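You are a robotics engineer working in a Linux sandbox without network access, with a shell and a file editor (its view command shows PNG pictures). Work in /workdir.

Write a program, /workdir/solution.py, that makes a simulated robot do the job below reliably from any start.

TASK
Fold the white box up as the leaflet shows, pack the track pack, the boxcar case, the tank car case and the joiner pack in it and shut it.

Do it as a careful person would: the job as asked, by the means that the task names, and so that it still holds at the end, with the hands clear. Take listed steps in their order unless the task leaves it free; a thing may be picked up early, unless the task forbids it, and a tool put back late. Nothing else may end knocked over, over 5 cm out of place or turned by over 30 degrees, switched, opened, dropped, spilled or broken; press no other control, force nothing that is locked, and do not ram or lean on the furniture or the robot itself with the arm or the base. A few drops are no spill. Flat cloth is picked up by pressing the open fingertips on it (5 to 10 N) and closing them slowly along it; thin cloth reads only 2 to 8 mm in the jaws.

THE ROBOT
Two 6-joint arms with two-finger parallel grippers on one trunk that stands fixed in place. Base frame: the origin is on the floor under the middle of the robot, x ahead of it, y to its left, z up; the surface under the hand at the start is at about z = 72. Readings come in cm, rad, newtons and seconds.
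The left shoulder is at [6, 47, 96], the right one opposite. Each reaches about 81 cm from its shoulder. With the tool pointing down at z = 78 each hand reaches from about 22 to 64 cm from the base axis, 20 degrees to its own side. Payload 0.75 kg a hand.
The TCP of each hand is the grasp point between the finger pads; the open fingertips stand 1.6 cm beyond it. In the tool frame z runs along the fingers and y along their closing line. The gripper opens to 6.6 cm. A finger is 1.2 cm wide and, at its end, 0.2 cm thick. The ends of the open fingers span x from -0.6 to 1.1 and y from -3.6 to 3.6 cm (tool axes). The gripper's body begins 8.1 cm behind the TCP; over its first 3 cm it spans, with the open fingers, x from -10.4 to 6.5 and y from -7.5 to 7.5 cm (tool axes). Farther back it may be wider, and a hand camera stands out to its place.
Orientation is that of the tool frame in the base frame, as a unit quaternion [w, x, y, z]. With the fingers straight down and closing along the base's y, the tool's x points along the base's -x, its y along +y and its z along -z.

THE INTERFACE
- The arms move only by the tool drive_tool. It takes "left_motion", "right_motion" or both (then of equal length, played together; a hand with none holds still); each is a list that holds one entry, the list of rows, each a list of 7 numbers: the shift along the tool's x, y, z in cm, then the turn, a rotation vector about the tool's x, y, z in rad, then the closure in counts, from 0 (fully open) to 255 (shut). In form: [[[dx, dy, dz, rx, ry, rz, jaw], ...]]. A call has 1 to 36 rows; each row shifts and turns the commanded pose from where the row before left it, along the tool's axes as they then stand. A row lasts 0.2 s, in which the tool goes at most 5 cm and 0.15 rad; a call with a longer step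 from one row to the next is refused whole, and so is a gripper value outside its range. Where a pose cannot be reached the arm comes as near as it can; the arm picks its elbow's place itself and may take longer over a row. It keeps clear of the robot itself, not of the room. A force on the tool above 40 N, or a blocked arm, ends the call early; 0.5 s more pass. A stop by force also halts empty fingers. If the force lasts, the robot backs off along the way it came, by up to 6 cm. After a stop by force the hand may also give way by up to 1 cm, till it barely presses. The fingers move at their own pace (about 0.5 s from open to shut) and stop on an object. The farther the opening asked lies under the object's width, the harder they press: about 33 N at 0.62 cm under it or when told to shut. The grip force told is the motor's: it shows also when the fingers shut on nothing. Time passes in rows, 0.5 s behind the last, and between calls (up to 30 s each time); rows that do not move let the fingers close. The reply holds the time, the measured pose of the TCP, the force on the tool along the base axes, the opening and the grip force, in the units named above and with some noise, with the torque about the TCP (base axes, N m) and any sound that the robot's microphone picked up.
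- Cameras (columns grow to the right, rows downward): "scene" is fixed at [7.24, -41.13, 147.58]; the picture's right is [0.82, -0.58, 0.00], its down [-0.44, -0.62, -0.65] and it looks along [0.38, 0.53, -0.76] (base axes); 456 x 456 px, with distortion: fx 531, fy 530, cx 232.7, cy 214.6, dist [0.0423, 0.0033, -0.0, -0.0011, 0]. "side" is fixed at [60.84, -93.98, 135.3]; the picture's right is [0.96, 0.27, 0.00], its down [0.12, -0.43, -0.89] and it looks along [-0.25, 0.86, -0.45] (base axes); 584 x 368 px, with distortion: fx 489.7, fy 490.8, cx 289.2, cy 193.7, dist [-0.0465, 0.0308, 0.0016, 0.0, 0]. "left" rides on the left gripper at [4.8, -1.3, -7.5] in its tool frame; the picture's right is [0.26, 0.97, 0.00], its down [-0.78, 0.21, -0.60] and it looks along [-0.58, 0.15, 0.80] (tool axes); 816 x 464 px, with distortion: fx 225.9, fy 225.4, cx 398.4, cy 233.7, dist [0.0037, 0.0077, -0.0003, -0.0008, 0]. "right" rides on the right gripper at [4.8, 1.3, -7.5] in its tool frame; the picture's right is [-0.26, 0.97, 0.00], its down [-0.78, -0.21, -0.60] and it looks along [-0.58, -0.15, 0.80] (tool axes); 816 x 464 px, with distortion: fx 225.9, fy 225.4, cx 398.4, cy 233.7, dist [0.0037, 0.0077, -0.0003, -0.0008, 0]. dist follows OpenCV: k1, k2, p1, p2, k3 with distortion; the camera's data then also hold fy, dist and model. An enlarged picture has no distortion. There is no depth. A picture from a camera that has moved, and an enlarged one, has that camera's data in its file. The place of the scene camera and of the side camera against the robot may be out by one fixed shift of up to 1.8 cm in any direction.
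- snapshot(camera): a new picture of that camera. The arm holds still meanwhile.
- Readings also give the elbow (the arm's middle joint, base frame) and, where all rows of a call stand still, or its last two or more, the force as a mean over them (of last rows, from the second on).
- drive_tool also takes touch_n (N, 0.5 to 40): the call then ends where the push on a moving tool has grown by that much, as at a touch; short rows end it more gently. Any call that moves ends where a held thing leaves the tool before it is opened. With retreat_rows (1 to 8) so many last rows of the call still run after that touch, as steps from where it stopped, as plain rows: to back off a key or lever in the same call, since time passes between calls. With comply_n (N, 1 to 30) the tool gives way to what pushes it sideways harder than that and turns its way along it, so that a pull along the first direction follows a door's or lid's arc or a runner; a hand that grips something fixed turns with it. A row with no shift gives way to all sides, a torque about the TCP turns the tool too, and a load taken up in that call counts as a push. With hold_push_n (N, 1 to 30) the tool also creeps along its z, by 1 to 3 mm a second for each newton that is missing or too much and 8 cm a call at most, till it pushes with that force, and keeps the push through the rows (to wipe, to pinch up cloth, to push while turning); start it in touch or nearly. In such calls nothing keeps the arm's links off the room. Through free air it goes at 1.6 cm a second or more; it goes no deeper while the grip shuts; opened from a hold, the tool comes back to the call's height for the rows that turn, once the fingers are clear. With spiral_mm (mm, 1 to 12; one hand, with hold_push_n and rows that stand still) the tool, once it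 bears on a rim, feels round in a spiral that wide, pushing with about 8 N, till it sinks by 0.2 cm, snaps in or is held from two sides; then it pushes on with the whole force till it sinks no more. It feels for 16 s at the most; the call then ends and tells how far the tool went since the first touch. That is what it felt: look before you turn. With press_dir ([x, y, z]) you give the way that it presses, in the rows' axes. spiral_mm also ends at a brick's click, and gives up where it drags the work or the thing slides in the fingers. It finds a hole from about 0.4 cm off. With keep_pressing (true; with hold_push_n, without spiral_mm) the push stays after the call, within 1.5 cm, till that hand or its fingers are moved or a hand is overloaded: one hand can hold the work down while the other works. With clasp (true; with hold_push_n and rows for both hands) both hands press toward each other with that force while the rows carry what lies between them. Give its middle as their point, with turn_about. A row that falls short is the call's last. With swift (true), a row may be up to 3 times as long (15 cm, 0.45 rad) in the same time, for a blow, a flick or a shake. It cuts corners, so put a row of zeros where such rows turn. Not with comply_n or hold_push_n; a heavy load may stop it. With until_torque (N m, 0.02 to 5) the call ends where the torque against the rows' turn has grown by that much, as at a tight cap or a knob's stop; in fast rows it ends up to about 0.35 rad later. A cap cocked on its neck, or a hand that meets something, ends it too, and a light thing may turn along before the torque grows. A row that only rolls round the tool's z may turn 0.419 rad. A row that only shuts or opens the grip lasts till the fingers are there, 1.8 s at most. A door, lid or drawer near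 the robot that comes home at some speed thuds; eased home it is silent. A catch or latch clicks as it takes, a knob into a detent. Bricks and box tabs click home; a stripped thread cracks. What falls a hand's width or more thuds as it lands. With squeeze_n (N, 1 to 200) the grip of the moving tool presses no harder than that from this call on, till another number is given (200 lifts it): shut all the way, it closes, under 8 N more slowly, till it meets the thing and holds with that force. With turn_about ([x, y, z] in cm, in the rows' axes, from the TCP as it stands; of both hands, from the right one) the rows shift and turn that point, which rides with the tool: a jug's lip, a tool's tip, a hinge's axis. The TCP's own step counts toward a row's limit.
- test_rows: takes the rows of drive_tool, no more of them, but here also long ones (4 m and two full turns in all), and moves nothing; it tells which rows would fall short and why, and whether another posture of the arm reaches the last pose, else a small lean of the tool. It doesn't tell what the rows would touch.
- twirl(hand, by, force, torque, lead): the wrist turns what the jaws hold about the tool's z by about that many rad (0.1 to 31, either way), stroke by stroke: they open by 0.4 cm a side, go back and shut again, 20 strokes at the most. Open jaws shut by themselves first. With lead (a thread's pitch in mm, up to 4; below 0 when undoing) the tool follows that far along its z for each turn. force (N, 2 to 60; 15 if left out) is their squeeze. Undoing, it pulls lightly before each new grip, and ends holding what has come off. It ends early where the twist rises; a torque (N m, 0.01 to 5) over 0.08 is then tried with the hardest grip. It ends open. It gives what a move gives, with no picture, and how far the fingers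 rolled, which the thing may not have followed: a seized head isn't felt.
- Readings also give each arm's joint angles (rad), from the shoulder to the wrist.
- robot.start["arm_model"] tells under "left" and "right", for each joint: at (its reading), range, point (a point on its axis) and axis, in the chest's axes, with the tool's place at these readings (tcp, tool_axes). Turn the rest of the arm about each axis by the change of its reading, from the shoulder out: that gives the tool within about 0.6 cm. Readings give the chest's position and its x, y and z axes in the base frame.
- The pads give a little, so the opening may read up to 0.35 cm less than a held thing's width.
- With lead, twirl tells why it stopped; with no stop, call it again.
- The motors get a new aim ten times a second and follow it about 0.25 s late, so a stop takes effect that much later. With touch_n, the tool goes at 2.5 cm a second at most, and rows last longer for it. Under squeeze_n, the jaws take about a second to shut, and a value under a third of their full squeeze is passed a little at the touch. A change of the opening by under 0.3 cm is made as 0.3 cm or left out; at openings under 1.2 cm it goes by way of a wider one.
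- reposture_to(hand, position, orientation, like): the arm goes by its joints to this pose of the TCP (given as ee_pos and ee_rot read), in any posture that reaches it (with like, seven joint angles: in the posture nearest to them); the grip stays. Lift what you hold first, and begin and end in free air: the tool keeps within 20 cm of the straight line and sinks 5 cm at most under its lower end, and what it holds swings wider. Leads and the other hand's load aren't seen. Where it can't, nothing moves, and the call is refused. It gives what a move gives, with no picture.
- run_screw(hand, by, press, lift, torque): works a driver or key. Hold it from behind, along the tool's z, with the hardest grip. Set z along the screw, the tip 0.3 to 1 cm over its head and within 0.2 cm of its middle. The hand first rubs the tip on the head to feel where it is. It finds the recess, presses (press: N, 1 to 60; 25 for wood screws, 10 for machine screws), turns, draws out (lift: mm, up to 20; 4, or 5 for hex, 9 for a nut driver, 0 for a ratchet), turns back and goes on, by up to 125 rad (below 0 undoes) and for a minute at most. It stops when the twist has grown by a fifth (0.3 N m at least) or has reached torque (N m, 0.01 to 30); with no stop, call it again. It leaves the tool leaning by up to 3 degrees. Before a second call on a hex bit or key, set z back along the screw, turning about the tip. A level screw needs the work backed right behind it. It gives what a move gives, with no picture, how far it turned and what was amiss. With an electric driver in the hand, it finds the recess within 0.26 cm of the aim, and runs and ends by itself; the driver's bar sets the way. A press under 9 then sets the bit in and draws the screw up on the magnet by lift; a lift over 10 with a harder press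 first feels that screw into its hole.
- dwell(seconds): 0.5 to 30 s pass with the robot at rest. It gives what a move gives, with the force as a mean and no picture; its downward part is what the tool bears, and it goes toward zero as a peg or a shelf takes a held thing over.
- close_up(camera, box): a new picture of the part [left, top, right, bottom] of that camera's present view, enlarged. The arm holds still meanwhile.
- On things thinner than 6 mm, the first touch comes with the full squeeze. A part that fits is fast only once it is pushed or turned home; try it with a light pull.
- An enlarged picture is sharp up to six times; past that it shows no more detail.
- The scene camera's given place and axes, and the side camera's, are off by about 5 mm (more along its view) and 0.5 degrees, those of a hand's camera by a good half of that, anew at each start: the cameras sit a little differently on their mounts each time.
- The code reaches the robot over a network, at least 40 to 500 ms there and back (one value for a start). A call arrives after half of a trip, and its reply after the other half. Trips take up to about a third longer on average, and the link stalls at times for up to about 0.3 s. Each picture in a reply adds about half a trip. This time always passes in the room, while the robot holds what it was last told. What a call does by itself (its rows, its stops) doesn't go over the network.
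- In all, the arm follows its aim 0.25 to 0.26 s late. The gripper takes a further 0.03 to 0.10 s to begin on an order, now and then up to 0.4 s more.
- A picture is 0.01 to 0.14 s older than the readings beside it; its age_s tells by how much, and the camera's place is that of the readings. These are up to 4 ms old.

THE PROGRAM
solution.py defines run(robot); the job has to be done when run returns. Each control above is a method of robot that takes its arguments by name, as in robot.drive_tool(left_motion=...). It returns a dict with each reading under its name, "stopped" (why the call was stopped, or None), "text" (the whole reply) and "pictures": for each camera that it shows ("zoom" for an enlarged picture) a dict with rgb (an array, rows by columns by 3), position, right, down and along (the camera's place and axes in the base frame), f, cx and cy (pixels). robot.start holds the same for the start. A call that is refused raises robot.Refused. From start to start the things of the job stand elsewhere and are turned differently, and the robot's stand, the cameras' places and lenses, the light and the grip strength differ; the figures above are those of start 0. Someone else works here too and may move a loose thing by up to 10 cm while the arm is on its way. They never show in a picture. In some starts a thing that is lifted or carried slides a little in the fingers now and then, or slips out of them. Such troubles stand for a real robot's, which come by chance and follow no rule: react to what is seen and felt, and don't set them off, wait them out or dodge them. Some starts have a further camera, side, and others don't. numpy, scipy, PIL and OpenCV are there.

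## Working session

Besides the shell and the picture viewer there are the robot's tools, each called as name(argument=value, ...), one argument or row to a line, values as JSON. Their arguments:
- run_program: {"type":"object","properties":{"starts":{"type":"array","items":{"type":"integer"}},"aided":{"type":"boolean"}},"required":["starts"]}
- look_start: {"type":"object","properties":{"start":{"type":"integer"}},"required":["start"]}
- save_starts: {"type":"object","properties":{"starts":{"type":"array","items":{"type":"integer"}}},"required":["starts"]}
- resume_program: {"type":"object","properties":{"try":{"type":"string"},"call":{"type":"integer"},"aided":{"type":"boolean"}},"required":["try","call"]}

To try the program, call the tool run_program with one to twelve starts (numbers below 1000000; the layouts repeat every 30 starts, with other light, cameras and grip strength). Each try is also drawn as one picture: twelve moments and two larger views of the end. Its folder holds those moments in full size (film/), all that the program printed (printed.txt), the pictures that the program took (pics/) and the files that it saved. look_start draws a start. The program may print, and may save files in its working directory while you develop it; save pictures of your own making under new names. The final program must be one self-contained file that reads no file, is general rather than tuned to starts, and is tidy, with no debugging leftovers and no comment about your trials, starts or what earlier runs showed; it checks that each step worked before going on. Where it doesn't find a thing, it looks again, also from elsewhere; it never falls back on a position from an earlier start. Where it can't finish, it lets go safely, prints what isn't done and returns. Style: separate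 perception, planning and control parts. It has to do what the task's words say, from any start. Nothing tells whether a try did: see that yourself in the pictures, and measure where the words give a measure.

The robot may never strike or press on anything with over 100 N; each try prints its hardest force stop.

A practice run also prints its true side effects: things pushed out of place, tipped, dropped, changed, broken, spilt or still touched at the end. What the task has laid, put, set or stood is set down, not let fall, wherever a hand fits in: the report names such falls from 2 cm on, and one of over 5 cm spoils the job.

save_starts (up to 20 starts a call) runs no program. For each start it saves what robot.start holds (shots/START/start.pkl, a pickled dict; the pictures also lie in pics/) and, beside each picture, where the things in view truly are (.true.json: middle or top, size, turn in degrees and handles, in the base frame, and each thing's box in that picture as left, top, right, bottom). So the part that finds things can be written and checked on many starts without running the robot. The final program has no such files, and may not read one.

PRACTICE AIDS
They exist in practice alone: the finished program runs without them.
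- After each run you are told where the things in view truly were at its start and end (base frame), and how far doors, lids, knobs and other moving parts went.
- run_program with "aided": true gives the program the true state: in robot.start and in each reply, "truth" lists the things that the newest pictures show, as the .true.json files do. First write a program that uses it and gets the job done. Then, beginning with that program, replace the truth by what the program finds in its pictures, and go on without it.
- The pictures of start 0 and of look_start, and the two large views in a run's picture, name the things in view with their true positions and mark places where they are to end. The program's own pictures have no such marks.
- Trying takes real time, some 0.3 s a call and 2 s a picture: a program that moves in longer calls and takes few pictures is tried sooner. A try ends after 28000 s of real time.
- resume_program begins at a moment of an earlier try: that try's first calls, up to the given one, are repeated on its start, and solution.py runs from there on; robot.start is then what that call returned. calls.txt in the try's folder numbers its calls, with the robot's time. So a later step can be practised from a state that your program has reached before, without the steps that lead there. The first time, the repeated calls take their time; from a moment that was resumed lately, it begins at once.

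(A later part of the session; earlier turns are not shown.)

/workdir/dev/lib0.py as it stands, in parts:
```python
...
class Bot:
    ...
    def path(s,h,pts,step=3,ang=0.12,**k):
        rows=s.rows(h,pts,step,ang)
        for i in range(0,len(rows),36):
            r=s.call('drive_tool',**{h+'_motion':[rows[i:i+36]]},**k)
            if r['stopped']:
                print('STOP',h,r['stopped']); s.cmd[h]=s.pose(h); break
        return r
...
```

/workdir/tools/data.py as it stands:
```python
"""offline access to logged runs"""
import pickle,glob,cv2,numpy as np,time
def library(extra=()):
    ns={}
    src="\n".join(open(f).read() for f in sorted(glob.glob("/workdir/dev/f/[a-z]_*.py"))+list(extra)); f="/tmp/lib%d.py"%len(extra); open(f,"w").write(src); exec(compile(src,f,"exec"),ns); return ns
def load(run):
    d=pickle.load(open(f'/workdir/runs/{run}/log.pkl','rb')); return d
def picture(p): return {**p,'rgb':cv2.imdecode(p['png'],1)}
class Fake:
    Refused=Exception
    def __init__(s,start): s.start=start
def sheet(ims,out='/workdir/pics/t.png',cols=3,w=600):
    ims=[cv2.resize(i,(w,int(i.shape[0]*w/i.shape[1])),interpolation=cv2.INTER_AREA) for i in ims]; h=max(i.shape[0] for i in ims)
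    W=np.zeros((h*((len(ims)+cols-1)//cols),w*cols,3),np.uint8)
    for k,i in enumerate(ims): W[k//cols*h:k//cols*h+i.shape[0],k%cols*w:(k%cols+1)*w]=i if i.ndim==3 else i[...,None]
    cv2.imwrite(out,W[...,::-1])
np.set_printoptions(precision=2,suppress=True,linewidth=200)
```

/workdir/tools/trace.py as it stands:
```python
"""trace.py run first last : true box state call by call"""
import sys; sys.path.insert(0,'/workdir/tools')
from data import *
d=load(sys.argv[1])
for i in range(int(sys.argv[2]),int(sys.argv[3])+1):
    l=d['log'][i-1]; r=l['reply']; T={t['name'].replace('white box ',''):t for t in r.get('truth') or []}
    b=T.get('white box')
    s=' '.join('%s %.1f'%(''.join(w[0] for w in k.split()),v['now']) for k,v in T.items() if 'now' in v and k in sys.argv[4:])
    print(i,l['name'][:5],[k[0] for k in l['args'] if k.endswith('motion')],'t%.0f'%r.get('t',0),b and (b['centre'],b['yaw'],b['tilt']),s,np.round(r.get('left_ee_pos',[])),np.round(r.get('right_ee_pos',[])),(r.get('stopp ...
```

```bash
cd /workdir; for r in 066_start72 068_start112 066_start76 066_start65; do echo $r; n=$(grep -m1 "carry tank" runs/$r/diag.txt | cut -d' ' -f1 | tr -d '#'); OMP_NUM_THREADS=1 python3 tools/ptrace.py $r $((n+14)) $((n+30)) | cut -c1-200 | head -16; done; cat tools/kick.py | head -30
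```

```text
066_start72
806 r [ 5.  -2.4 11.6] ln 0 29 x+1 w 3.7 g19 B(0.0,0.0,0.0) tra(18.1,-19.3,0.6,0.0,0) box(-0.1,-2.3,0.2,90.0,0) tan(5.3,-2.2,10.6,89.0,1) joi(16.4,-15.0,0.6,172.0,0) 
807 r [ 5.1 -2.3  7.7] ln 1 29 x+1 w 3.7 g19 tan(5.4,-2.2,6.8,89.0,1) 
808 r [ 4.7 -2.4  7.3] ln -0 30 x+1 w 3.7 g20 tan(5.0,-2.2,6.4,90.0,0) 
809 r [ 4.8 -2.4  7.6] ln -1 29 x+1 w 3.7 g20 tan(5.0,-2.3,6.6,90.0,1) 
810 r [ 5.  -2.2  1.9] ln 0 30 x+1 w 3.7 g20 B(0.3,-0.1,1.0) tra(17.5,-19.5,0.6,179.0,0) tan(4.9,-2.1,1.0,89.0,0) joi(15.8,-15.2,0.6,171.0,0) 
811 r [ 5.  -2.2  1.8] ln 0 30 x+1 w 3.7 g19  
812 r [ 5.  -2.2  1.8] ln 0 30 x+1 w 3.7 g20  
813 r [ 5.2 -2.3  1. ] ln 0 30 x+1 w 3.7 g19 B(0.7,-0.1,1.0) tra(17.1,-19.5,0.6,179.0,0) tan(4.8,-2.2,0.2,88.0,0) joi(15.4,-15.2,0.6,171.0,0) 
814 r [ 5.3 -2.1  1. ] ln 0 31 x+1 w 4.42 g0 B(1.0,-0.3,2.0) tra(16.4,-19.6,0.6,178.0,0) box(-1.4,-2.1,0.2,85.0,0) tan(4.4,-2.1,0.2,89.0,0) joi(14.9,-15.2,0.6,170.0,0) 
815 r [ 4.9 -4.1  8.6] ln -0 29 x+1 w 4.42 g0 B(1.0,-0.7,0.0) tra(17.1,-18.6,0.6,0.0,0) joi(15.4,-14.3,0.6,172.0,0) 
817 r [-2.4  8.3 23.3] ln 14 42 x+1 w 6.6 g0  
819 r [ 3.8  2.2 30.6] ln 19 39 x+1 w 6.6 g0  
821 r [ 15.8 -15.9  17.1] ln -4 25 x+1 w 6.6 g0  
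823 r [ 22.  -21.9  10.7] ln 0 25 x+1 w 6.6 g0  
068_start112
952 l [  3.9 -17.9   1.4] ln 12 -27 x+1 w 3.71 g19 B(0.0,0.0,0.0) tra(-4.6,-0.2,0.2,91.0,0) box(0.2,-2.5,0.2,90.0,0) tan(4.2,-18.6,0.6,116.0,0) joi(22.5,-24.2,0.6,70.0,0) 
953 l [  3.7 -17.5   1.8] ln 12 -26 x+1 w 3.71 g19 tan(3.9,-18.2,1.0,116.0,1) 
954 l [  3.8 -17.8  11.2] ln 12 -26 x+1 w 3.71 g19 tan(4.1,-18.5,10.4,116.0,1) 
955 l [ 5.1 -2.5 11.6] ln -0 -30 x+1 w 3.71 g19 tan(5.0,-3.3,10.8,91.0,0) 
956 l [ 5.2 -2.6  8. ] ln -0 -31 x+1 w 3.71 g19 tan(5.2,-3.4,7.2,91.0,1) 
957 l [ 5.1 -2.3  7.9] ln -0 -30 x+1 w 3.71 g19 tan(5.1,-3.1,7.1,91.0,0) 
958 l [ 5.4 -2.4  8.1] ln 0 -30 x+1 w 3.71 g19 tan(5.4,-3.2,7.3,91.0,0) 
959 l [ 5.4 -2.4  1.7] ln 0 -30 x+1 w 3.71 g18 B(0.4,-0.0,-1.0) tan(5.0,-3.1,1.0,92.0,0) joi(22.5,-23.8,0.6,71.0,0) 
960 l [ 5.3 -2.3  1.5] ln -0 -30 x+1 w 3.71 g19 tan(4.9,-3.0,0.7,92.0,0) 
961 l [ 5.2 -2.3  1.5] ln -0 -30 x+1 w 3.71 g19  
962 l [ 5.4 -2.5  1.2] ln 0 -30 x+1 w 3.71 g19 B(0.6,-0.0,-1.0) tan(4.8,-3.2,0.4,92.0,1) joi(22.3,-23.8,0.6,71.0,0) 
963 l [ 5.5 -2.5  1.2] ln 1 -30 x+1 w 4.41 g0 B(1.4,0.5,-7.0) tra(-5.1,-0.9,0.2,95.0,0) box(-1.3,-3.5,0.2,94.0,0) tan(4.3,-3.2,0.2,94.0,0) joi(23.9,-22.0,0.6,77.0,0) 
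964 l [ 5.1 -0.8  9.1] ln -1 -30 x+1 w 4.41 g0 tan(4.2,-3.2,0.2,96.0,0) 
966 l [-6.3 10.6 30.7] ln 2 -46 x-1 w 6.5 g0  
968 l [-5.3 22.6 30.4] ln -0 -26 x-1 w 6.5 g0  
066_start76
1155 l [ 5.1 -2.   7.6] ln 0 -30 x+1 w 3.72 g19 B(0.0,0.0,0.0) tra(-4.9,0.4,0.2,91.0,0) box(0.0,-3.5,0.2,90.0,0) tan(5.3,-2.1,6.7,90.0,0) joi(24.9,-18.4,0.6,81.0,0) 
1156 l [ 4.9 -2.1  7.6] ln -0 -29 x+1 w 3.72 g19 tan(5.1,-2.1,6.7,90.0,1) 
1157 l [ 5.1 -2.4  7.9] ln -0 -30 x+1 w 3.72 g19 tan(5.3,-2.4,7.1,89.0,0) 
1158 l [ 4.9 -2.7  1.8] ln -0 -30 x+1 w 3.72 g19 B(0.3,0.1,-1.0) tan(4.9,-2.7,1.0,90.0,0) joi(24.9,-18.1,0.6,82.0,0) 
1159 l [ 5.  -2.6  1.6] ln 0 -30 x+1 w 3.72 g19 tan(4.8,-2.6,0.7,90.0,1) 
1160 l [ 5.  -2.2  1.4] ln -0 -30 x+1 w 3.72 g20 tan(4.8,-2.1,0.5,91.0,1) 
1161 l [ 5.3 -2.4  1.3] ln 0 -30 x+1 w 3.7 g19 B(0.7,-0.0,-1.0) joi(24.5,-18.0,0.6,82.0,0) 
1162 l [ 5.3 -2.1  0.7] ln 0 -30 x+1 w 4.4 g0 B(1.4,-0.1,-3.0) tra(-5.3,0.3,0.2,91.0,0) box(-1.1,-3.7,0.2,100.0,0) tan(4.3,-2.1,0.2,93.0,0) joi(24.4,-17.1,0.6,84.0,0) 
1163 l [ 5.2 -0.6  9.2] ln -0 -30 x+1 w 4.4 g0  
1165 l [-6.9 16.  29.6] ln 0 0 x+1 w 6.6 g0  
1167 l [ 7.4  9.5 24.1] ln -1 -21 x-1 w 6.6 g0  
1168 l [10.8  9.3 22.7] ln 0 -25 x-1 w 6.6 g0  
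1170 l [-7.3 37.  24.8] ln -0 0 x+1 w 6.6 g0  
1171 r [ 19.1 -24.5  18.9] ln 19 11 x+1 w 6.6 g0  
1172 r [ 21.8 -21.3  16.3] ln 22 13 x+1 w 6.6 g0  
066_start65
839 l [ 4.9 -2.4 11.9] ln 0 -30 x+1 w 3.7 g24 B(0.0,0.0,0.0) tra(-4.6,0.1,0.2,90.0,0) box(12.0,-17.0,0.6,110.0,0) tan(5.1,-2.8,11.0,90.0,0) joi(-8.0,-23.2,0.6,101.0,0) 
840 l [ 4.9 -2.4 11.9] ln 0 -30 x+1 w 3.7 g24  
841 l [ 4.8 -2.3  8.1] ln 0 -30 x+1 w 3.7 g24 tan(5.0,-2.6,7.2,90.0,0) 
842 l [ 4.7 -2.2  7.7] ln -0 -30 x+1 w 3.7 g24 tan(4.8,-2.6,6.8,90.0,1) 
843 l [ 4.9 -2.3  7.9] ln -0 -30 x+1 w 3.7 g24 tan(5.1,-2.6,6.9,90.0,0) 
844 l [ 5.  -2.5  1.7] ln -0 -30 x+1 w 3.7 g24 B(0.3,-0.0,0.0) box(11.7,-17.0,0.6,110.0,0) tan(4.9,-2.8,0.8,89.0,0) joi(-8.3,-23.2,0.6,101.0,0) 
845 l [ 5.1 -2.5  1.6] ln 0 -30 x+1 w 3.7 g24  
846 l [ 4.8 -2.4  1.5] ln -0 -30 x+1 w 3.7 g24 B(0.5,-0.1,0.0) box(11.5,-16.9,0.6,110.0,0) tan(4.5,-2.8,0.7,89.0,0) joi(-8.5,-23.1,0.6,101.0,0) 
847 l [ 5.  -2.4  1.1] ln 0 -30 x+1 w 3.7 g24 tan(4.6,-2.8,0.2,90.0,0) 
848 l [ 5.  -2.4  0.8] ln 0 -30 x+1 w 4.4 g0 B(1.1,-0.0,-1.0) tra(-4.9,0.0,0.2,89.0,0) box(11.2,-16.8,0.6,111.0,0) tan(3.9,-2.8,0.2,89.0,0) joi(-8.7,-23.3,0.6,102.0,0) 
849 l [ 4.8 -0.8  9.1] ln -0 -30 x+1 w 4.4 g0  
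851 l [ 1.9 20.4 30.6] ln 1 -0 x-1 w 6.6 g0  
853 l [-5.7  9.2 30.7] ln 26 -1 x-1 w 6.6 g0  
855 l [-3.2 36.1 25.4] ln 1 -1 x+1 w 6.6 g0  
856 r [  2.5 -22.   17. ] ln 20 15 x+1 w 6.59 g0  
import sys,glob,os; sys.path.insert(0,'/workdir/tools')
from dump import *
for run in sorted(glob.glob('/workdir/runs/06[346]_start*')):
    if not os.path.exists(run+'/log.pkl'): continue
    d=load(os.path.basename(run)); T={}; prevT={}; g={'left':0,'right':0}; w0={}
    for i,l in enumerate(d['log'],1):
        r=l['reply']; prevT=dict(T); T.update({t['name'].replace('white box ',''):t for t in r.get('truth') or []})
        if 't' not in r: continue
        for a in g:
            f=r[a+'_finger_force']; w=r[a+'_grip_width']
            if l['tag'] and 'pack the' in l['tag'] and g[a]>10 and f<3 and 2.5<w0[a]<5.5:
                def loc(T):
                    B=Box(*T['white box']['centre'][:2],T['white box']['yaw'])
                    return B,{n:np.r_[B.local(np.r_[T[n]['centre'][:2],0])[:2],(T[n]['yaw']-B['yaw'])%180] for n in PACKS if n in T and np.abs(B.local(np.r_[T[n]['centre'][:2],0])[:2]).max()<8}
                B0,P0=loc(prevT); B1,P1=loc(T); tip=B0.local(np.array(r[a+'_ee_pos']))
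                R=Rotation.from_quat(np.roll(r[a+'_ee_rot'],-1)).as_matrix()
                if P0 and np.abs(tip[:2]).max()<9.5:
                    rows=[round(x[6]) for x in l['args'][a+'_motion'][0]]
                    print(run[-11:].strip('/'),i,a[0],'ln%+.0f'%np.degrees(np.arcsin((R[:,2]@B0.R)[1])),'w %.2f>%.2f'%(w0[a],w),'B%+.1f%+.1f'%tuple(B0.local(B1.origin)[:2]),' '.join('%s %.1f,%.1f'%(n[:2],*P0[n][:2])+('>%+.1f%+.1f'%tuple((P1[n]-P0[n])[:2]) if n in P1 and np.abs(P1[n]-P0[n])[:2].max()>0.19 else '') for n in P0))
            g[a]=f; w0[a]=w
```

```bash
cd /workdir; cat > tools/board.py <<'EOF'
import sys; sys.path.insert(0,'/workdir/tools')
from data import *
for run in sys.argv[1:]:
    d=load(run); last=None; print(run)
    for i,l in enumerate(d['log'],1):
        for t in l['reply'].get('truth') or []:
            if t['name']=='board':
                cur=np.r_[t['centre'][:2],t['yaw']/5]
                if last is None or np.abs(cur-last).max()>0.25: print(' ',i,l['tag'],t['centre'][:2],t['yaw']); last=cur
EOF
OMP_NUM_THREADS=1 python3 tools/board.py 068_start104 068_start119 068_start112 068_start93 068_start101 | cut -c1-150; grep -n "shift\|==" runs/068_start104/diag.txt | cut -c1-120 | tail -32;  OMP_NUM_THREADS=1 python3 tools/dump.py 068_start104 287 293 | cut -c1-150; OMP_NUM_THREADS=1 python3 tools/dump.py 068_start104 117 137 | cut -c1-150
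```

```text
068_start104
068_start119
068_start112
068_start93
068_start101
36:#216 t693 == raise the right side wall 
37:#216 t693 shift [ 31.7   34.58 -16.31] [ 27.5   23.5  -16.31]
43:#285 t874 shift [ 26.76  25.04 -18.21] [ 28.    22.   -18.21]
44:#292 t887 TROUBLE Trouble('stopped in row 4 (left hand): the force on the tool passed its limit at 40 N (the readings
47:#298 t900 == raise the right side wall 1
49:#314 t947 shift [ 26.19  24.78 -18.59] [ 28.    22.   -18.59]
50:#320 t959 TROUBLE Trouble('stopped in row 4 (left hand): the force on the tool passed its limit at 40 N (the readings
53:#326 t972 == raise the right side wall 2
54:#326 t972 shift [ 26.75  24.   -19.01] [ 28.    22.   -19.01]
55:#333 t983 TROUBLE Trouble('stopped in row 4 (left hand): the force on the tool passed its limit at 40 N (the readings
58:#339 t996 == raise the right side wall 3
59:#339 t996 shift [ 27.    23.63 -19.19] [ 28.    22.   -19.19]
60:#346 t1008 TROUBLE Trouble('stopped in row 4 (left hand): the force on the tool passed its limit at 40 N (the reading
63:#352 t1022 == raise the right side wall 4
64:#352 t1022 shift [ 27.19  23.15 -19.22] [ 28.    22.   -19.22]
65:#360 t1038 TROUBLE Trouble('stopped in row 1 (left hand): the force on the tool passed its limit at 40 N (the reading
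68:#366 t1052 == raise the right side wall 5
71:#402 t1156 == raise the left side wall 
72:#402 t1156 shift [ 27.87  22.21 -19.58] [40. 34. 15.]
80:#504 t1384 == fold the ears in 
81:#504 t1384 shift [42.75 34.96 15.99] [41.5 28.  10. ]
88:#570 t1582 shift [42.02 28.78  9.68] [37.5 30.  -7.5]
94:#613 t1738 shift [37.31 30.72 -3.97] [37.  25.  -7.5]
97:#646 t1844 == latch the front wall 
100:#682 t1930 == fold the right wing 
101:#682 t1930 shift [32.   14.42 -2.85] [ 32.5  40.  -15. ]
111:#792 t2184 == fold the left wing 
117:#863 t2326 == fold the tuck flap 
122:#914 t2439 == raise the back wall 
123:#914 t2439 shift [ 32.38  38.74 -16.32] [ 33.   13.5 -10. ]
131:#961 t2584 == pack the box 
168:#1084 t2840 == shut the lid 
068_start104 box [ 26.76  25.04 -18.21]
288 l r3 [0.56 6.84 1.65] lean -0 0 F [1. 0. 4.] w 6.61 0.1   
289 l r1 [0.59 6.92 1.44] lean -0 -0 F [ 0. -1.  4.] w 6.61 0.0   
290 l r1 [0.69 7.1  1.5 ] lean -0 0 F [-4.  0.  2.] w 6.61 0.0   
291 l r2 [0.67 7.2  0.24] lean -0 -0 F [-7.  2. 25.] w 6.61 0.0   
292 l r5 [1.35 6.57 0.26] lean -1 0 F [ 2. -1.  5.] w 6.58 0.0  stopped in row 4 (left hand): the force on the tool passed its limit at 40 N (the read
293 l r7 [1.62 6.38 7.53] lean -1 0 F [-1. -1. -6.] w 6.61 0.0   
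068_start104 box [ 32.6   36.64 -11.56]
117 r r4 [ 12.6  -73.27  23.88] lean 2 1 F [-5. -3. -2.] w 6.61 0.0   
118 l r36 [ 20.11 -12.43  15.53] lean 2 -15 F [-10.   4.  -1.] w 6.61 0.0   
119 l r15 [ 21.62 -24.54   6.72] lean -1 -20 F [-9.  6.  2.] w 6.61 0.0   
120 l r3 [ 21.61 -24.66   1.68] lean -1 -20 F [-12.   6.   3.] w 6.61 0.1   
121 l r1 [ 21.88 -24.49   1.54] lean -0 -20 F [-4.  0.  4.] w 6.61 0.1   
122 l r1 [ 21.57 -24.22   1.07] lean -1 -20 F [-11.   5.   4.] w 6.61 0.1   
123 l r5 [ 21.68 -24.76   0.37] lean -1 -20 F [-12.   7.   5.] w 6.58 0.0   
124 l r1 [ 21.6  -25.18   0.38] lean -1 -20 F [-11.   9.   3.] w 6.61 0.0   
125 l r1 [ 21.63 -25.17   0.37] lean -1 -19 F [-12.   7.   8.] w 6.58 0.1   
126 l r3 [ 21.66 -25.19   0.37] lean -1 -19 F [-15.  13.  12.] w 6.51 0.1   
127 l r1 [ 21.74 -25.64   0.5 ] lean -1 -19 F [-11.   9.   4.] w 6.61 0.0   
128 l r3 [ 21.83 -26.39   0.62] lean -1 -20 F [-11.   8.   4.] w 6.61 0.0   
129 l r3 [ 21.92 -26.98   0.78] lean -1 -20 F [-11.  10.   6.] w 6.61 0.0   
130 l r3 [ 22.1  -27.37   0.92] lean -1 -20 F [-12.  12.   6.] w 6.61 0.0   
131 l r3 [ 21.72 -28.83   0.97] lean -1 -20 F [-11.  10.   6.] w 6.61 0.1   
132 l r4 [ 21.11 -28.28   5.75] lean -2 -19 F [ 4. -2. -5.] w 6.61 0.0   
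133 l r36 [ 8.07 -7.21 16.75] lean 5 -24 F [ 8. -2. -2.] w 6.61 0.0   
134 l r15 [-0.82 -3.12 16.21] lean 8 -24 F [ 7. -2. -3.] w 6.61 0.0   
136 l r14 [ 7.29 11.97 23.22] lean 41 -16 F [ 2. -0. -4.] w 6.61 0.1   
```

```bash
cd /workdir; sed -i "s/t\['name'\]=='board'/'board' in t['name']/" tools/board.py; python3 - <<'EOF'
import sys; sys.path.insert(0,'/workdir/tools')
from data import *
d=load('068_start104'); print([t['name'] for t in d['log'][140]['reply']['truth']]); print([t['name'] for t in d['start']['truth']])
EOF
sed -n '/== raise the back wall/,$p' runs/068_start104/diag.txt | cut -c1-150 | head -24; grep "spot board" runs/068_start104/diag.txt | cut -c1-130; cat dev/hy.py 2>/dev/null | head -5; grep -n "def spot" -A16 dev/hy.py
```

```text
['white box', 'track pack', 'white box inside', 'boxcar case', 'tank car case', 'joiner pack', 'packing board', 'white box left back ear', 'white box back wall', 'white box left lid wing', 'white box lid', 'white box left side', 'white box right back ear', 'white box right lid wing', 'white box right side', 'white box lid flap']
['white box', 'track pack', 'white box inside', 'boxcar case', 'tank car case', 'joiner pack', 'packing board', 'white box right front ear', 'white box front wall', 'white box wall top', 'white box inner wall', 'white box right side', 'white box left front ear', 'white box left side', 'white box right back ear', 'white box back wall']
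#914 t2439 == raise the back wall 
#914 t2439 shift [ 32.38  38.74 -16.32] [ 33.   13.5 -10. ]
#929 t2484 obs 46 l 2 cpu1  x 33.4(-0.1) y 13.5(-0.2) yaw -10.3(+0.0) {'lf': (50, 55)} 
#929 t2484 spot board  2 0.31 0.0  [ 47.5  -8.5 -23.3] err [-0.2 -0.1 90. ] z [72.0, 72.6] tilt 0
#934 t2498 spot track  2 1.00 0.6  [44.  -7.6 68.5] err [-0.2 -0.2 -1.2] z [72.6, 74.4] tilt 0
#934 t2498 spot boxca  2 0.98 0.6  [ 56.9 -12.5  69.5] err [-0.4 -0.3 -1.2] z [72.6, 74.7] tilt 0
#934 t2498 spot tank   2 1.00 0.6  [50.3 -9.8 62.7] err [-0.5 -0.3 -0. ] z [72.6, 74.7] tilt 0
#934 t2498 spot joine  2 1.00 0.6  [37.9 -4.  59. ] err [-0.4 -0.2 -0.7] z [72.6, 74.6] tilt 0
#961 t2584 obs 47 l 2 cpu2  x 33.6(-0.2) y 13.7(-0.1) yaw -10.3(-0.3) bw 39.0(-1.9) l 10.8(+1.7)  
#961 t2584 == pack the box 
#966 t2612 spot track  2 0.82 0.6  [44.  -7.7 69. ] err [-0.2 -0.3 -0.7] z [72.6, 74.4] tilt 0
#966 t2612 spot boxca  2 0.99 0.6  [ 57.  -12.5  69.5] err [-0.3 -0.2 -1.2] z [72.6, 74.7] tilt 0
#966 t2612 spot tank   2 1.00 0.6  [50.4 -9.9 62. ] err [-0.5 -0.3 -0.7] z [72.6, 74.7] tilt 0
#966 t2612 spot joine  2 0.99 0.6  [38.  -4.1 59.4] err [-0.3 -0.3 -0.3] z [72.6, 74.6] tilt 0
#966 t2612 carry track pack right 30 0 1.2 1.2 [-5.  0.]
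#968 t2618 spot track  1 0.67 0.6  [43.9 -7.8 69. ] err [-0.3 -0.3 -0.7] z [72.6, 74.4] tilt 0
#972 t2622 spot track  1 0.88 0.6  [43.7 -7.8 69. ] err [-0.5 -0.4 -0.7] z [72.6, 74.4] tilt 0
#994 t2657 obs 48 r 2 cpu0  x 32.9(-0.2) y 13.8(-0.0) yaw -11.3(+0.0)  
#994 t2657 spot track  3 0.99 0.16  [-4.1  0.5] err [-0.   0.  -0.2] z [72.2, 74.0] tilt 0
#998 t2667 spot boxca  2 1.00 0.6  [ 56.9 -12.5  70.5] err [-0.4 -0.3 -0.2] z [72.6, 74.7] tilt 0
#998 t2667 spot tank   2 1.00 0.6  [50.4 -9.9 63. ] err [-0.5 -0.3 -0.7] z [72.6, 74.7] tilt 0
#998 t2667 spot joine  2 1.00 0.6  [38.  -4.  58.8] err [-0.2 -0.1 -0.9] z [72.6, 74.6] tilt 0
#998 t2667 carry boxcar case right 30 0 1.6 1.6 [ 0.44 -2.34]
#1000 t2673 spot boxca  1 0.93 0.6  [ 57.  -12.7  68.8] err [-0.3 -0.5 -1.9] z [72.6, 74.7] tilt 0
#142 t512 spot board  2 0.47 0.0  [ 44.7  -5.2 -18.5] err [-0.3 -0.4 89.8] z [72.0, 72.6] tilt 0
#178 t602 spot board  2 0.47 0.0  [ 44.6  -5.6 -18.5] err [-0.3 -0.2 88.8] z [72.0, 72.6] tilt 0
#212 t685 spot board  2 0.45 0.0  [ 43.9  -7.7 -18.5] err [-0.3 -0.2 89.8] z [72.0, 72.6] tilt 0
#929 t2484 spot board  2 0.31 0.0  [ 47.5  -8.5 -23.3] err [-0.2 -0.1 90. ] z [72.0, 72.6] tilt 0


import traceback
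AID=False; DIAG=open('diag.txt','w'); OBS=[]; APP=[]; STATES=[]; SPOTS=[]; FRESH=set()
_note=note
55:    def spot(s,name,views,near=None):
56-        ok=super().spot(name,views,near); t=TRUTH.get(name.replace('board','packing board')); got=s.room.slabs.get(name); d=''
57-        if s.gauge and t and got:
58-            d=got.place-s.to_cal(*t['centre'][:2],t['yaw']); d[2]=(d[2]+90)%180-90; d='err %s z %s tilt %s'%(d.round(1),t['foot_top_z'],t['tilt'])
59-        if s.views:
60-            SPOTS.append(dict(s.state(),name=name,count=len(views),near=near,true=t))
61-            s.say('spot',name[:5],'' if ok else 'UNSEEN',len(views),*(['%.2f'%got.clearness,got.base,'TIPPED' if got.size[2]>3 else '',s.box.local(got.place*[1,1,0])[:2].round(1) if got.base==FLOOR else got.place.round(1)] if got else []),d)
62-        return ok
63-    def look_afresh(s): s.say('afresh'); super().look_afresh()
64-    def shift(s,place): s.say('shift',s.box.place,place); super().shift(place)
65-    def lift_edge(s,way):
66-        r=super().lift_edge(way); s.say('lift',short(way.name),way.arm.name[0],way.along,way.flip,r); return r
67-    def latch(s,way,box): super().latch(way,box); s.say('latch',s.rig.clicks)
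68-    def carry(s,way,end): s.say('carry' if end.base==FLOOR else 'RELAY',way.name,way.arm.name,way.lean,way.roll,'%.1f'%way.limit,*(('%.1f'%s.room.fitness(way,s.box),way.spot) if end.base==FLOOR else (end.place,end.base))); super().carry(way,end)
69-    def abut(s,way): s.say('abut',way.arm.name,way.edge,way.along,way.tilt,way.flip,way.pose()['p']); super().abut(way)
70-    def tuck_in(s,way,box): s.say('tuck tilt',way.tilt,'%.1f'%s.room.fitness(way,box)); super().tuck_in(way,box)
71-    def achieve(s,name,step):
```

```bash
cd /workdir; OMP_NUM_THREADS=1 python3 tools/board.py 068_start104 068_start119 068_start112 068_start93 068_start101 | cut -c1-150; python3 - <<'EOF'
import sys; sys.path.insert(0,'/workdir/tools')
from data import *
d=load('068_start104'); print([t for t in d['log'][140]['reply']['truth'] if 'board' in t['name']])
EOF
grep "obs " runs/068_start104/diag.txt | sed -n 25,36p | cut -c1-140
```

```text
068_start104
  1 find the box [44.9, -3.4] 71.0
  127 make room [44.8, -3.7] 72.0
  128 make room [44.6, -4.3] 72.0
  164 make room [44.5, -4.8] 73.0
  198 make room [44.5, -5.1] 73.0
  199 make room [44.2, -5.8] 73.0
  200 make room [44.0, -6.4] 73.0
  201 make room [43.9, -7.0] 73.0
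  528 fold the ears in [47.2, -5.8] 60.0
  632 fold the ears in [47.3, -7.1] 64.0
  921 raise the back wall [47.3, -7.6] 66.0
  922 raise the back wall [47.3, -7.9] 66.0
  1055 pack the box [47.3, -8.2] 68.0
068_start119
  1 find the box [42.1, -6.6] 47.0
  68 make room [41.8, -7.1] 49.0
  70 make room [41.2, -8.2] 51.0
  72 make room [40.6, -9.1] 52.0
068_start112
  3 find the box [51.8, -8.4] -108.0
  71 make room [51.7, -8.9] -107.0
  72 make room [51.5, -9.4] -105.0
  73 make room [51.3, -9.9] -104.0
  74 make room [51.2, -10.6] -102.0
  75 make room [51.1, -11.1] -101.0
068_start93
  1 find the box [44.0, -4.4] -99.0
  70 make room [43.9, -5.0] -99.0
  71 make room [43.8, -5.7] -99.0
  72 make room [43.7, -6.2] -99.0
  73 make room [43.6, -6.8] -99.0
  74 make room [43.5, -7.7] -99.0
068_start101
  1 find the box [40.4, -2.9] 115.0
  69 make room [40.9, -3.6] 116.0
  70 make room [41.3, -4.2] 116.0
  71 make room [41.6, -4.8] 116.0
  72 make room [41.9, -5.4] 116.0
  73 make room [42.2, -6.1] 116.0
[{'name': 'packing board', 'centre': [44.6, -4.4, 72.3], 'size': [15.0, 28.0, 0.6], 'yaw': 72.0, 'tilt': 0, 'foot_top_z': [72.0, 72.6]}]
#527 t1453 obs 24 l 2 cpu1  x 41.5(-0.0) y 28.0(-0.1) yaw 9.7(+0.0)  
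#549 t1516 obs 25 l 2 cpu1  x 42.2(-0.0) y 28.4(-0.1) yaw 8.7(-0.1) rfe 90.2(+0.7)  
#570 t1582 obs 26 l 2 cpu2  x 42.0(-0.0) y 28.9(-0.1) yaw 9.7(-0.0) rbe 90.2(-0.4)  
#578 t1623 obs 27 l 2 cpu1  x 42.0(-0.0) y 28.9(-0.1) yaw 9.7(-0.0)  
#592 t1657 obs 28 l 2 cpu1  x 37.5(+0.0) y 29.9(+0.0) yaw -7.3(-0.3)  
#613 t1738 obs 29 l 2 cpu2  x 37.3(-0.0) y 30.6(+0.1) yaw -3.3(-0.7) lfe 89.8(-1.0)  
#627 t1788 obs 30 l 2 cpu1  x 37.1(-0.1) y 25.2(-0.1) yaw -8.3(+0.1)  
#646 t1844 obs 31 l 2 cpu1  x 37.3(-0.1) y 25.4(-0.0) yaw -7.3(-0.7) lbe 90.9(+1.8)  
#682 t1930 obs 32 l 2 cpu1  x 32.3(-0.3) y 14.5(-0.0) yaw -2.3(-0.5) fw 89.5(-0.9)  
#696 t1966 obs 33 l 2 cpu1  x 32.5(+0.0) y 40.4(+0.1) yaw -15.3(+0.1)  
#726 t2027 obs 34 l 2 cpu1  x 32.6(+0.0) y 40.4(+0.1) yaw -15.3(+0.1) rlw 2.5(-0.4)  
#745 t2068 obs 35 l 2 cpu1  x 32.5(+0.0) y 40.4(+0.1) yaw -15.3(+0.2) rlw 12.1(+1.0)  
```

```bash
cd /workdir; python3 - <<'EOF'
import sys; sys.path.insert(0,'/workdir/tools')
from data import *
d=load('068_start104'); last={}
for i,l in enumerate(d['log'][:700],1):
    for t in l['reply'].get('truth') or []:
        if t['name'] in ('packing board','joiner pack','track pack','boxcar case','tank car case'):
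            cur=np.r_[t['centre'][:2],t['yaw']/5]; n=t['name']
            if n not in last or np.abs(cur-last[n][0]).max()>0.25: print(i,l['tag'],n,t['centre'][:2],t['yaw'],'prev seen',last.get(n,(0,0))[1]); last[n]=[cur,i]
            last[n][1]=i
EOF
OMP_NUM_THREADS=1 python3 tools/trace.py 068_start104 402 418 | cut -c1-150; ls runs/068_start104/film
```

```text
1 find the box track pack [41.6, -2.2] 73.0 prev seen 0
1 find the box boxcar case [54.9, -6.8] 74.0 prev seen 0
1 find the box tank car case [48.2, -4.5] 67.0 prev seen 0
1 find the box joiner pack [35.0, 0.1] 65.0 prev seen 0
1 find the box packing board [44.9, -3.4] 71.0 prev seen 0
127 make room track pack [41.5, -2.6] 73.0 prev seen 126
127 make room tank car case [48.1, -4.8] 68.0 prev seen 126
127 make room joiner pack [34.9, -0.4] 65.0 prev seen 126
127 make room packing board [44.8, -3.7] 72.0 prev seen 126
128 make room track pack [41.3, -3.1] 74.0 prev seen 127
128 make room boxcar case [54.6, -7.5] 75.0 prev seen 127
128 make room tank car case [47.9, -5.3] 68.0 prev seen 127
128 make room joiner pack [34.7, -0.9] 66.0 prev seen 127
128 make room packing board [44.6, -4.3] 72.0 prev seen 127
131 make room track pack [41.2, -3.7] 75.0 prev seen 130
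162 make room joiner pack [34.7, -1.2] 66.0 prev seen 161
164 make room track pack [41.1, -4.1] 75.0 prev seen 163
164 make room boxcar case [54.5, -7.9] 76.0 prev seen 163
164 make room tank car case [47.8, -5.8] 69.0 prev seen 163
164 make room joiner pack [34.5, -1.6] 66.0 prev seen 163
164 make room packing board [44.5, -4.8] 73.0 prev seen 163
167 make room track pack [41.0, -4.5] 76.0 prev seen 166
198 make room tank car case [47.8, -6.1] 69.0 prev seen 197
198 make room joiner pack [34.5, -1.9] 66.0 prev seen 197
198 make room packing board [44.5, -5.1] 73.0 prev seen 197
199 make room track pack [40.8, -5.3] 76.0 prev seen 198
199 make room boxcar case [54.3, -8.6] 77.0 prev seen 198
199 make room tank car case [47.6, -6.7] 70.0 prev seen 198
199 make room joiner pack [34.3, -2.6] 67.0 prev seen 198
199 make room packing board [44.2, -5.8] 73.0 prev seen 198
200 make room track pack [40.6, -6.0] 76.0 prev seen 199
200 make room boxcar case [54.1, -9.3] 77.0 prev seen 199
200 make room tank car case [47.3, -7.3] 69.0 prev seen 199
200 make room joiner pack [34.1, -3.2] 66.0 prev seen 199
200 make room packing board [44.0, -6.4] 73.0 prev seen 199
201 make room track pack [40.4, -6.5] 76.0 prev seen 200
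201 make room boxcar case [53.9, -9.8] 77.0 prev seen 200
201 make room tank car case [47.1, -7.9] 69.0 prev seen 200
201 make room joiner pack [33.9, -3.6] 66.0 prev seen 200
201 make room packing board [43.9, -7.0] 73.0 prev seen 200
410 raise the left side wall track pack [43.9, -4.5] 63.0 prev seen 409
410 raise the left side wall boxcar case [56.4, -10.7] 64.0 prev seen 409
410 raise the left side wall tank car case [50.2, -7.3] 57.0 prev seen 409
410 raise the left side wall joiner pack [38.2, -0.3] 53.0 prev seen 409
528 fold the ears in packing board [47.2, -5.8] 60.0 prev seen 409
620 fold the ears in track pack [44.0, -5.6] 66.0 prev seen 619
620 fold the ears in boxcar case [56.7, -11.2] 67.0 prev seen 619
620 fold the ears in tank car case [50.3, -8.1] 60.0 prev seen 619
620 fold the ears in joiner pack [38.1, -1.7] 56.0 prev seen 619
622 fold the ears in track pack [44.0, -5.9] 67.0 prev seen 621
622 fold the ears in tank car case [50.4, -8.4] 61.0 prev seen 621
622 fold the ears in joiner pack [38.0, -2.1] 57.0 prev seen 621
632 fold the ears in packing board [47.3, -7.1] 64.0 prev seen 607
402 snaps [] t0 ([27.5, 22.6, 72.1], -19.0, 0)  [] [] 
403 drive ['l'] t1173 ([27.5, 22.6, 72.1], -19.0, 0)  [37. 18. 83.] [ 29. -35.  99.] 
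404 drive ['l'] t1176 ([27.5, 22.6, 72.1], -19.0, 0)  [35. 16. 82.] [ 29. -35.  99.] 
405 snaps [] t0 ([27.5, 22.6, 72.1], -19.0, 0)  [] [] 
406 drive ['l'] t1177 ([27.5, 22.6, 72.1], -19.0, 0)  [35. 16. 81.] [ 29. -35.  99.] 
407 drive ['l'] t1178 ([27.5, 22.6, 72.1], -19.0, 0)  [35. 16. 81.] [ 29. -35.  99.] 
408 drive ['l'] t1179 ([27.5, 22.6, 72.1], -19.0, 0)  [35. 16. 77.] [ 29. -35.  99.] 
409 drive ['l'] t1180 ([27.3, 22.7, 72.1], -20.0, 0)  [35. 16. 77.] [ 29. -35.  99.] 
410 drive ['l'] t1185 ([39.2, 34.1, 72.1], 16.0, 0)  [49. 33. 77.] [ 29. -35.  99.] 
411 drive ['l'] t1186 ([39.3, 34.1, 72.1], 16.0, 0)  [49. 33. 77.] [ 29. -35.  99.] 
412 drive ['l'] t1186 ([39.4, 34.8, 72.2], 15.0, 1)  [49. 33. 77.] [ 29. -35.  99.] 
413 drive ['l'] t1188 ([39.4, 34.8, 72.1], 15.0, 0)  [49. 34. 81.] [ 29. -35.  99.] 
414 drive ['l'] t1197 ([39.4, 34.8, 72.1], 15.0, 0)  [48. 43. 95.] [ 29. -35.  99.] 
415 drive ['l'] t1199 ([39.4, 34.8, 72.1], 15.0, 0)  [47. 44. 96.] [ 29. -35.  99.] 
416 snaps [] t0 ([39.4, 34.8, 72.1], 15.0, 0)  [] [] 
417 drive ['l'] t1203 ([39.4, 34.8, 72.1], 15.0, 0)  [53. 38. 90.] [ 29. -35.  99.] 
418 snaps [] t0 ([39.4, 34.8, 72.1], 15.0, 0)  [] [] 
00_0s.png
01_63s.png
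02_127s.png
03_244s.png
04_406s.png
05_661s.png
06_972s.png
07_1210s.png
08_1494s.png
09_1963s.png
10_2424s.png
11_2959s.png
```

```bash
cd /workdir; for s in 91 93 101 104 111 112 113 116 119 114; do echo "-- $s: $(grep -c ' obs ' runs/068_start$s/diag.txt) obs, $(grep -c 'shift \[' runs/068_start$s/diag.txt) shifts; $(grep -c False runs/068_start$s/diag.txt) lift fails; $(tail -1 runs/068_start$s/diag.txt)"; sed '/== shut the lid 1/,$d' runs/068_start$s/diag.txt | grep "TROUBLE\|BAD\|UNSEEN\|likeness\|latch [0-9]" | cut -c1-130 | grep -v "spot board UNSEEN" | awk '{printf "%s; ", $0} END {print ""}' | sed 's/  */ /g' | cut -c1-900; done
```

```text
-- 91: 46 obs, 7 shifts; 2 lift fails; #1038 t2668 END []
#305 likeness 0.39; #351 likeness 0.19; #518 t1452 latch 2; #920 t2419 spot tank UNSEEN 1 1.00 0.6 [ 32. -23. -69.1] err [-6.6 -1.4 -6.6] z [72.6, 74.7] tilt 0; #920 t2419 TROUBLE Trouble('the tank car case is no longer where it was') ['fill:2396', 'advance:2364', 'stow:2334', 'carry:2584',; 
-- 93: 45 obs, 8 shifts; 1 lift fails; #1017 t2599 END []
#472 t1318 latch 2; 
-- 101: 51 obs, 7 shifts; 1 lift fails; #1201 t3311 END []
#471 t1410 latch 2; #935 likeness 0.33; #986 t2737 TROUBLE Trouble('the lid does not stay shut') ['shut:2454']; 
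-- 104: 53 obs, 12 shifts; 2 lift fails; #1130 t2959 END []
#57 t206 TROUBLE Trouble('the views of the flat box do not agree') ['survey:2547', 'survey:1813']; #146 t520 TROUBLE Trouble('the board did not give way') ['make_room:2213']; #182 t608 TROUBLE Trouble('the board did not give way') ['make_room:2213']; #292 t887 TROUBLE Trouble('stopped in row 4 (left hand): the force on the tool passed its limit at 40 N (the readings are from aft; #320 t959 TROUBLE Trouble('stopped in row 4 (left hand): the force on the tool passed its limit at 40 N (the readings are from aft; #333 t983 TROUBLE Trouble('stopped in row 4 (left hand): the force on the tool passed its limit at 40 N (the readings are from aft; #346 t1008 TROUBLE Trouble('stopped in row 4 (left hand): the force on the tool passed its limit at 40 N (the readings are from af; #360 t1038 TROUBLE Trouble('stopped in row 1 (left hand): the force on the tool passed its limit at 40 N (the readings ar
-- 111: 48 obs, 9 shifts; 1 lift fails; #1134 t2848 END []
#198 likeness 0.33; #399 likeness 0.23; #464 likeness 0.38; #565 t1486 latch 2; #655 t1711 obs 27 l 2 cpu2 BAD x 44.7(+0.1) y 11.5(-0.1) yaw 25.3(+0.5) rlw 22.5(+7.4) ; #876 likeness 0.35; 
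-- 112: 48 obs, 8 shifts; 0 lift fails; #1097 t3143 END []
#475 t1475 latch 2; #519 t1606 obs 22 l 2 cpu1 BAD x 53.7(-0.0) y 11.9(-0.1) yaw 20.3(-0.3) rlw 6.2(-7.7) ; #538 t1656 obs 23 l 2 cpu1 BAD x 53.6(-0.0) y 11.8(-0.1) yaw 20.3(-0.2) rlw 14.3(-10.5) ; #557 t1706 obs 24 l 2 cpu2 BAD x 53.1(+0.0) y 11.6(-0.1) yaw 21.3(-0.6) rlw 17.5(+21.1) ; #571 t1744 obs 25 l 2 cpu1 BAD x 53.0(-0.1) y 11.6(-0.0) yaw 20.3(+0.0) rlw 10.5(+17.3) ; #1030 likeness 0.33; #1096 t3136 obs 47 l 2 cpu3 BAD x 36.8(-0.1) y 10.2(+0.1) yaw 10.3(-0.4) bw 87.8(-0.5) l 94.3(+8.0) {'lf': (86, 45)} ; 
-- 113: 44 obs, 8 shifts; 2 lift fails; #973 t2572 END []
#463 t1337 latch 2; 
-- 116: 41 obs, 6 shifts; 2 lift fails; #944 t2311 END []
#280 likeness 0.38; #437 t1177 latch 2; 
-- 119: 57 obs, 14 shifts; 1 lift fails; #1222 t3344 END ['shut the lid']
#430 t1274 latch 2; #919 t2473 TROUBLE Trouble('stopped in row 6 (left hand): the force on the tool passed its limit at 62 N (the readings are from af; 
-- 114: 70 obs, 8 shifts; 2 lift fails; #1519 t4048 END ['shut the lid']
#342 likeness 0.39; #499 t1386 latch 2; #1017 t2584 TROUBLE Trouble('the lid does not stay shut') ['shut:2454']; 
```

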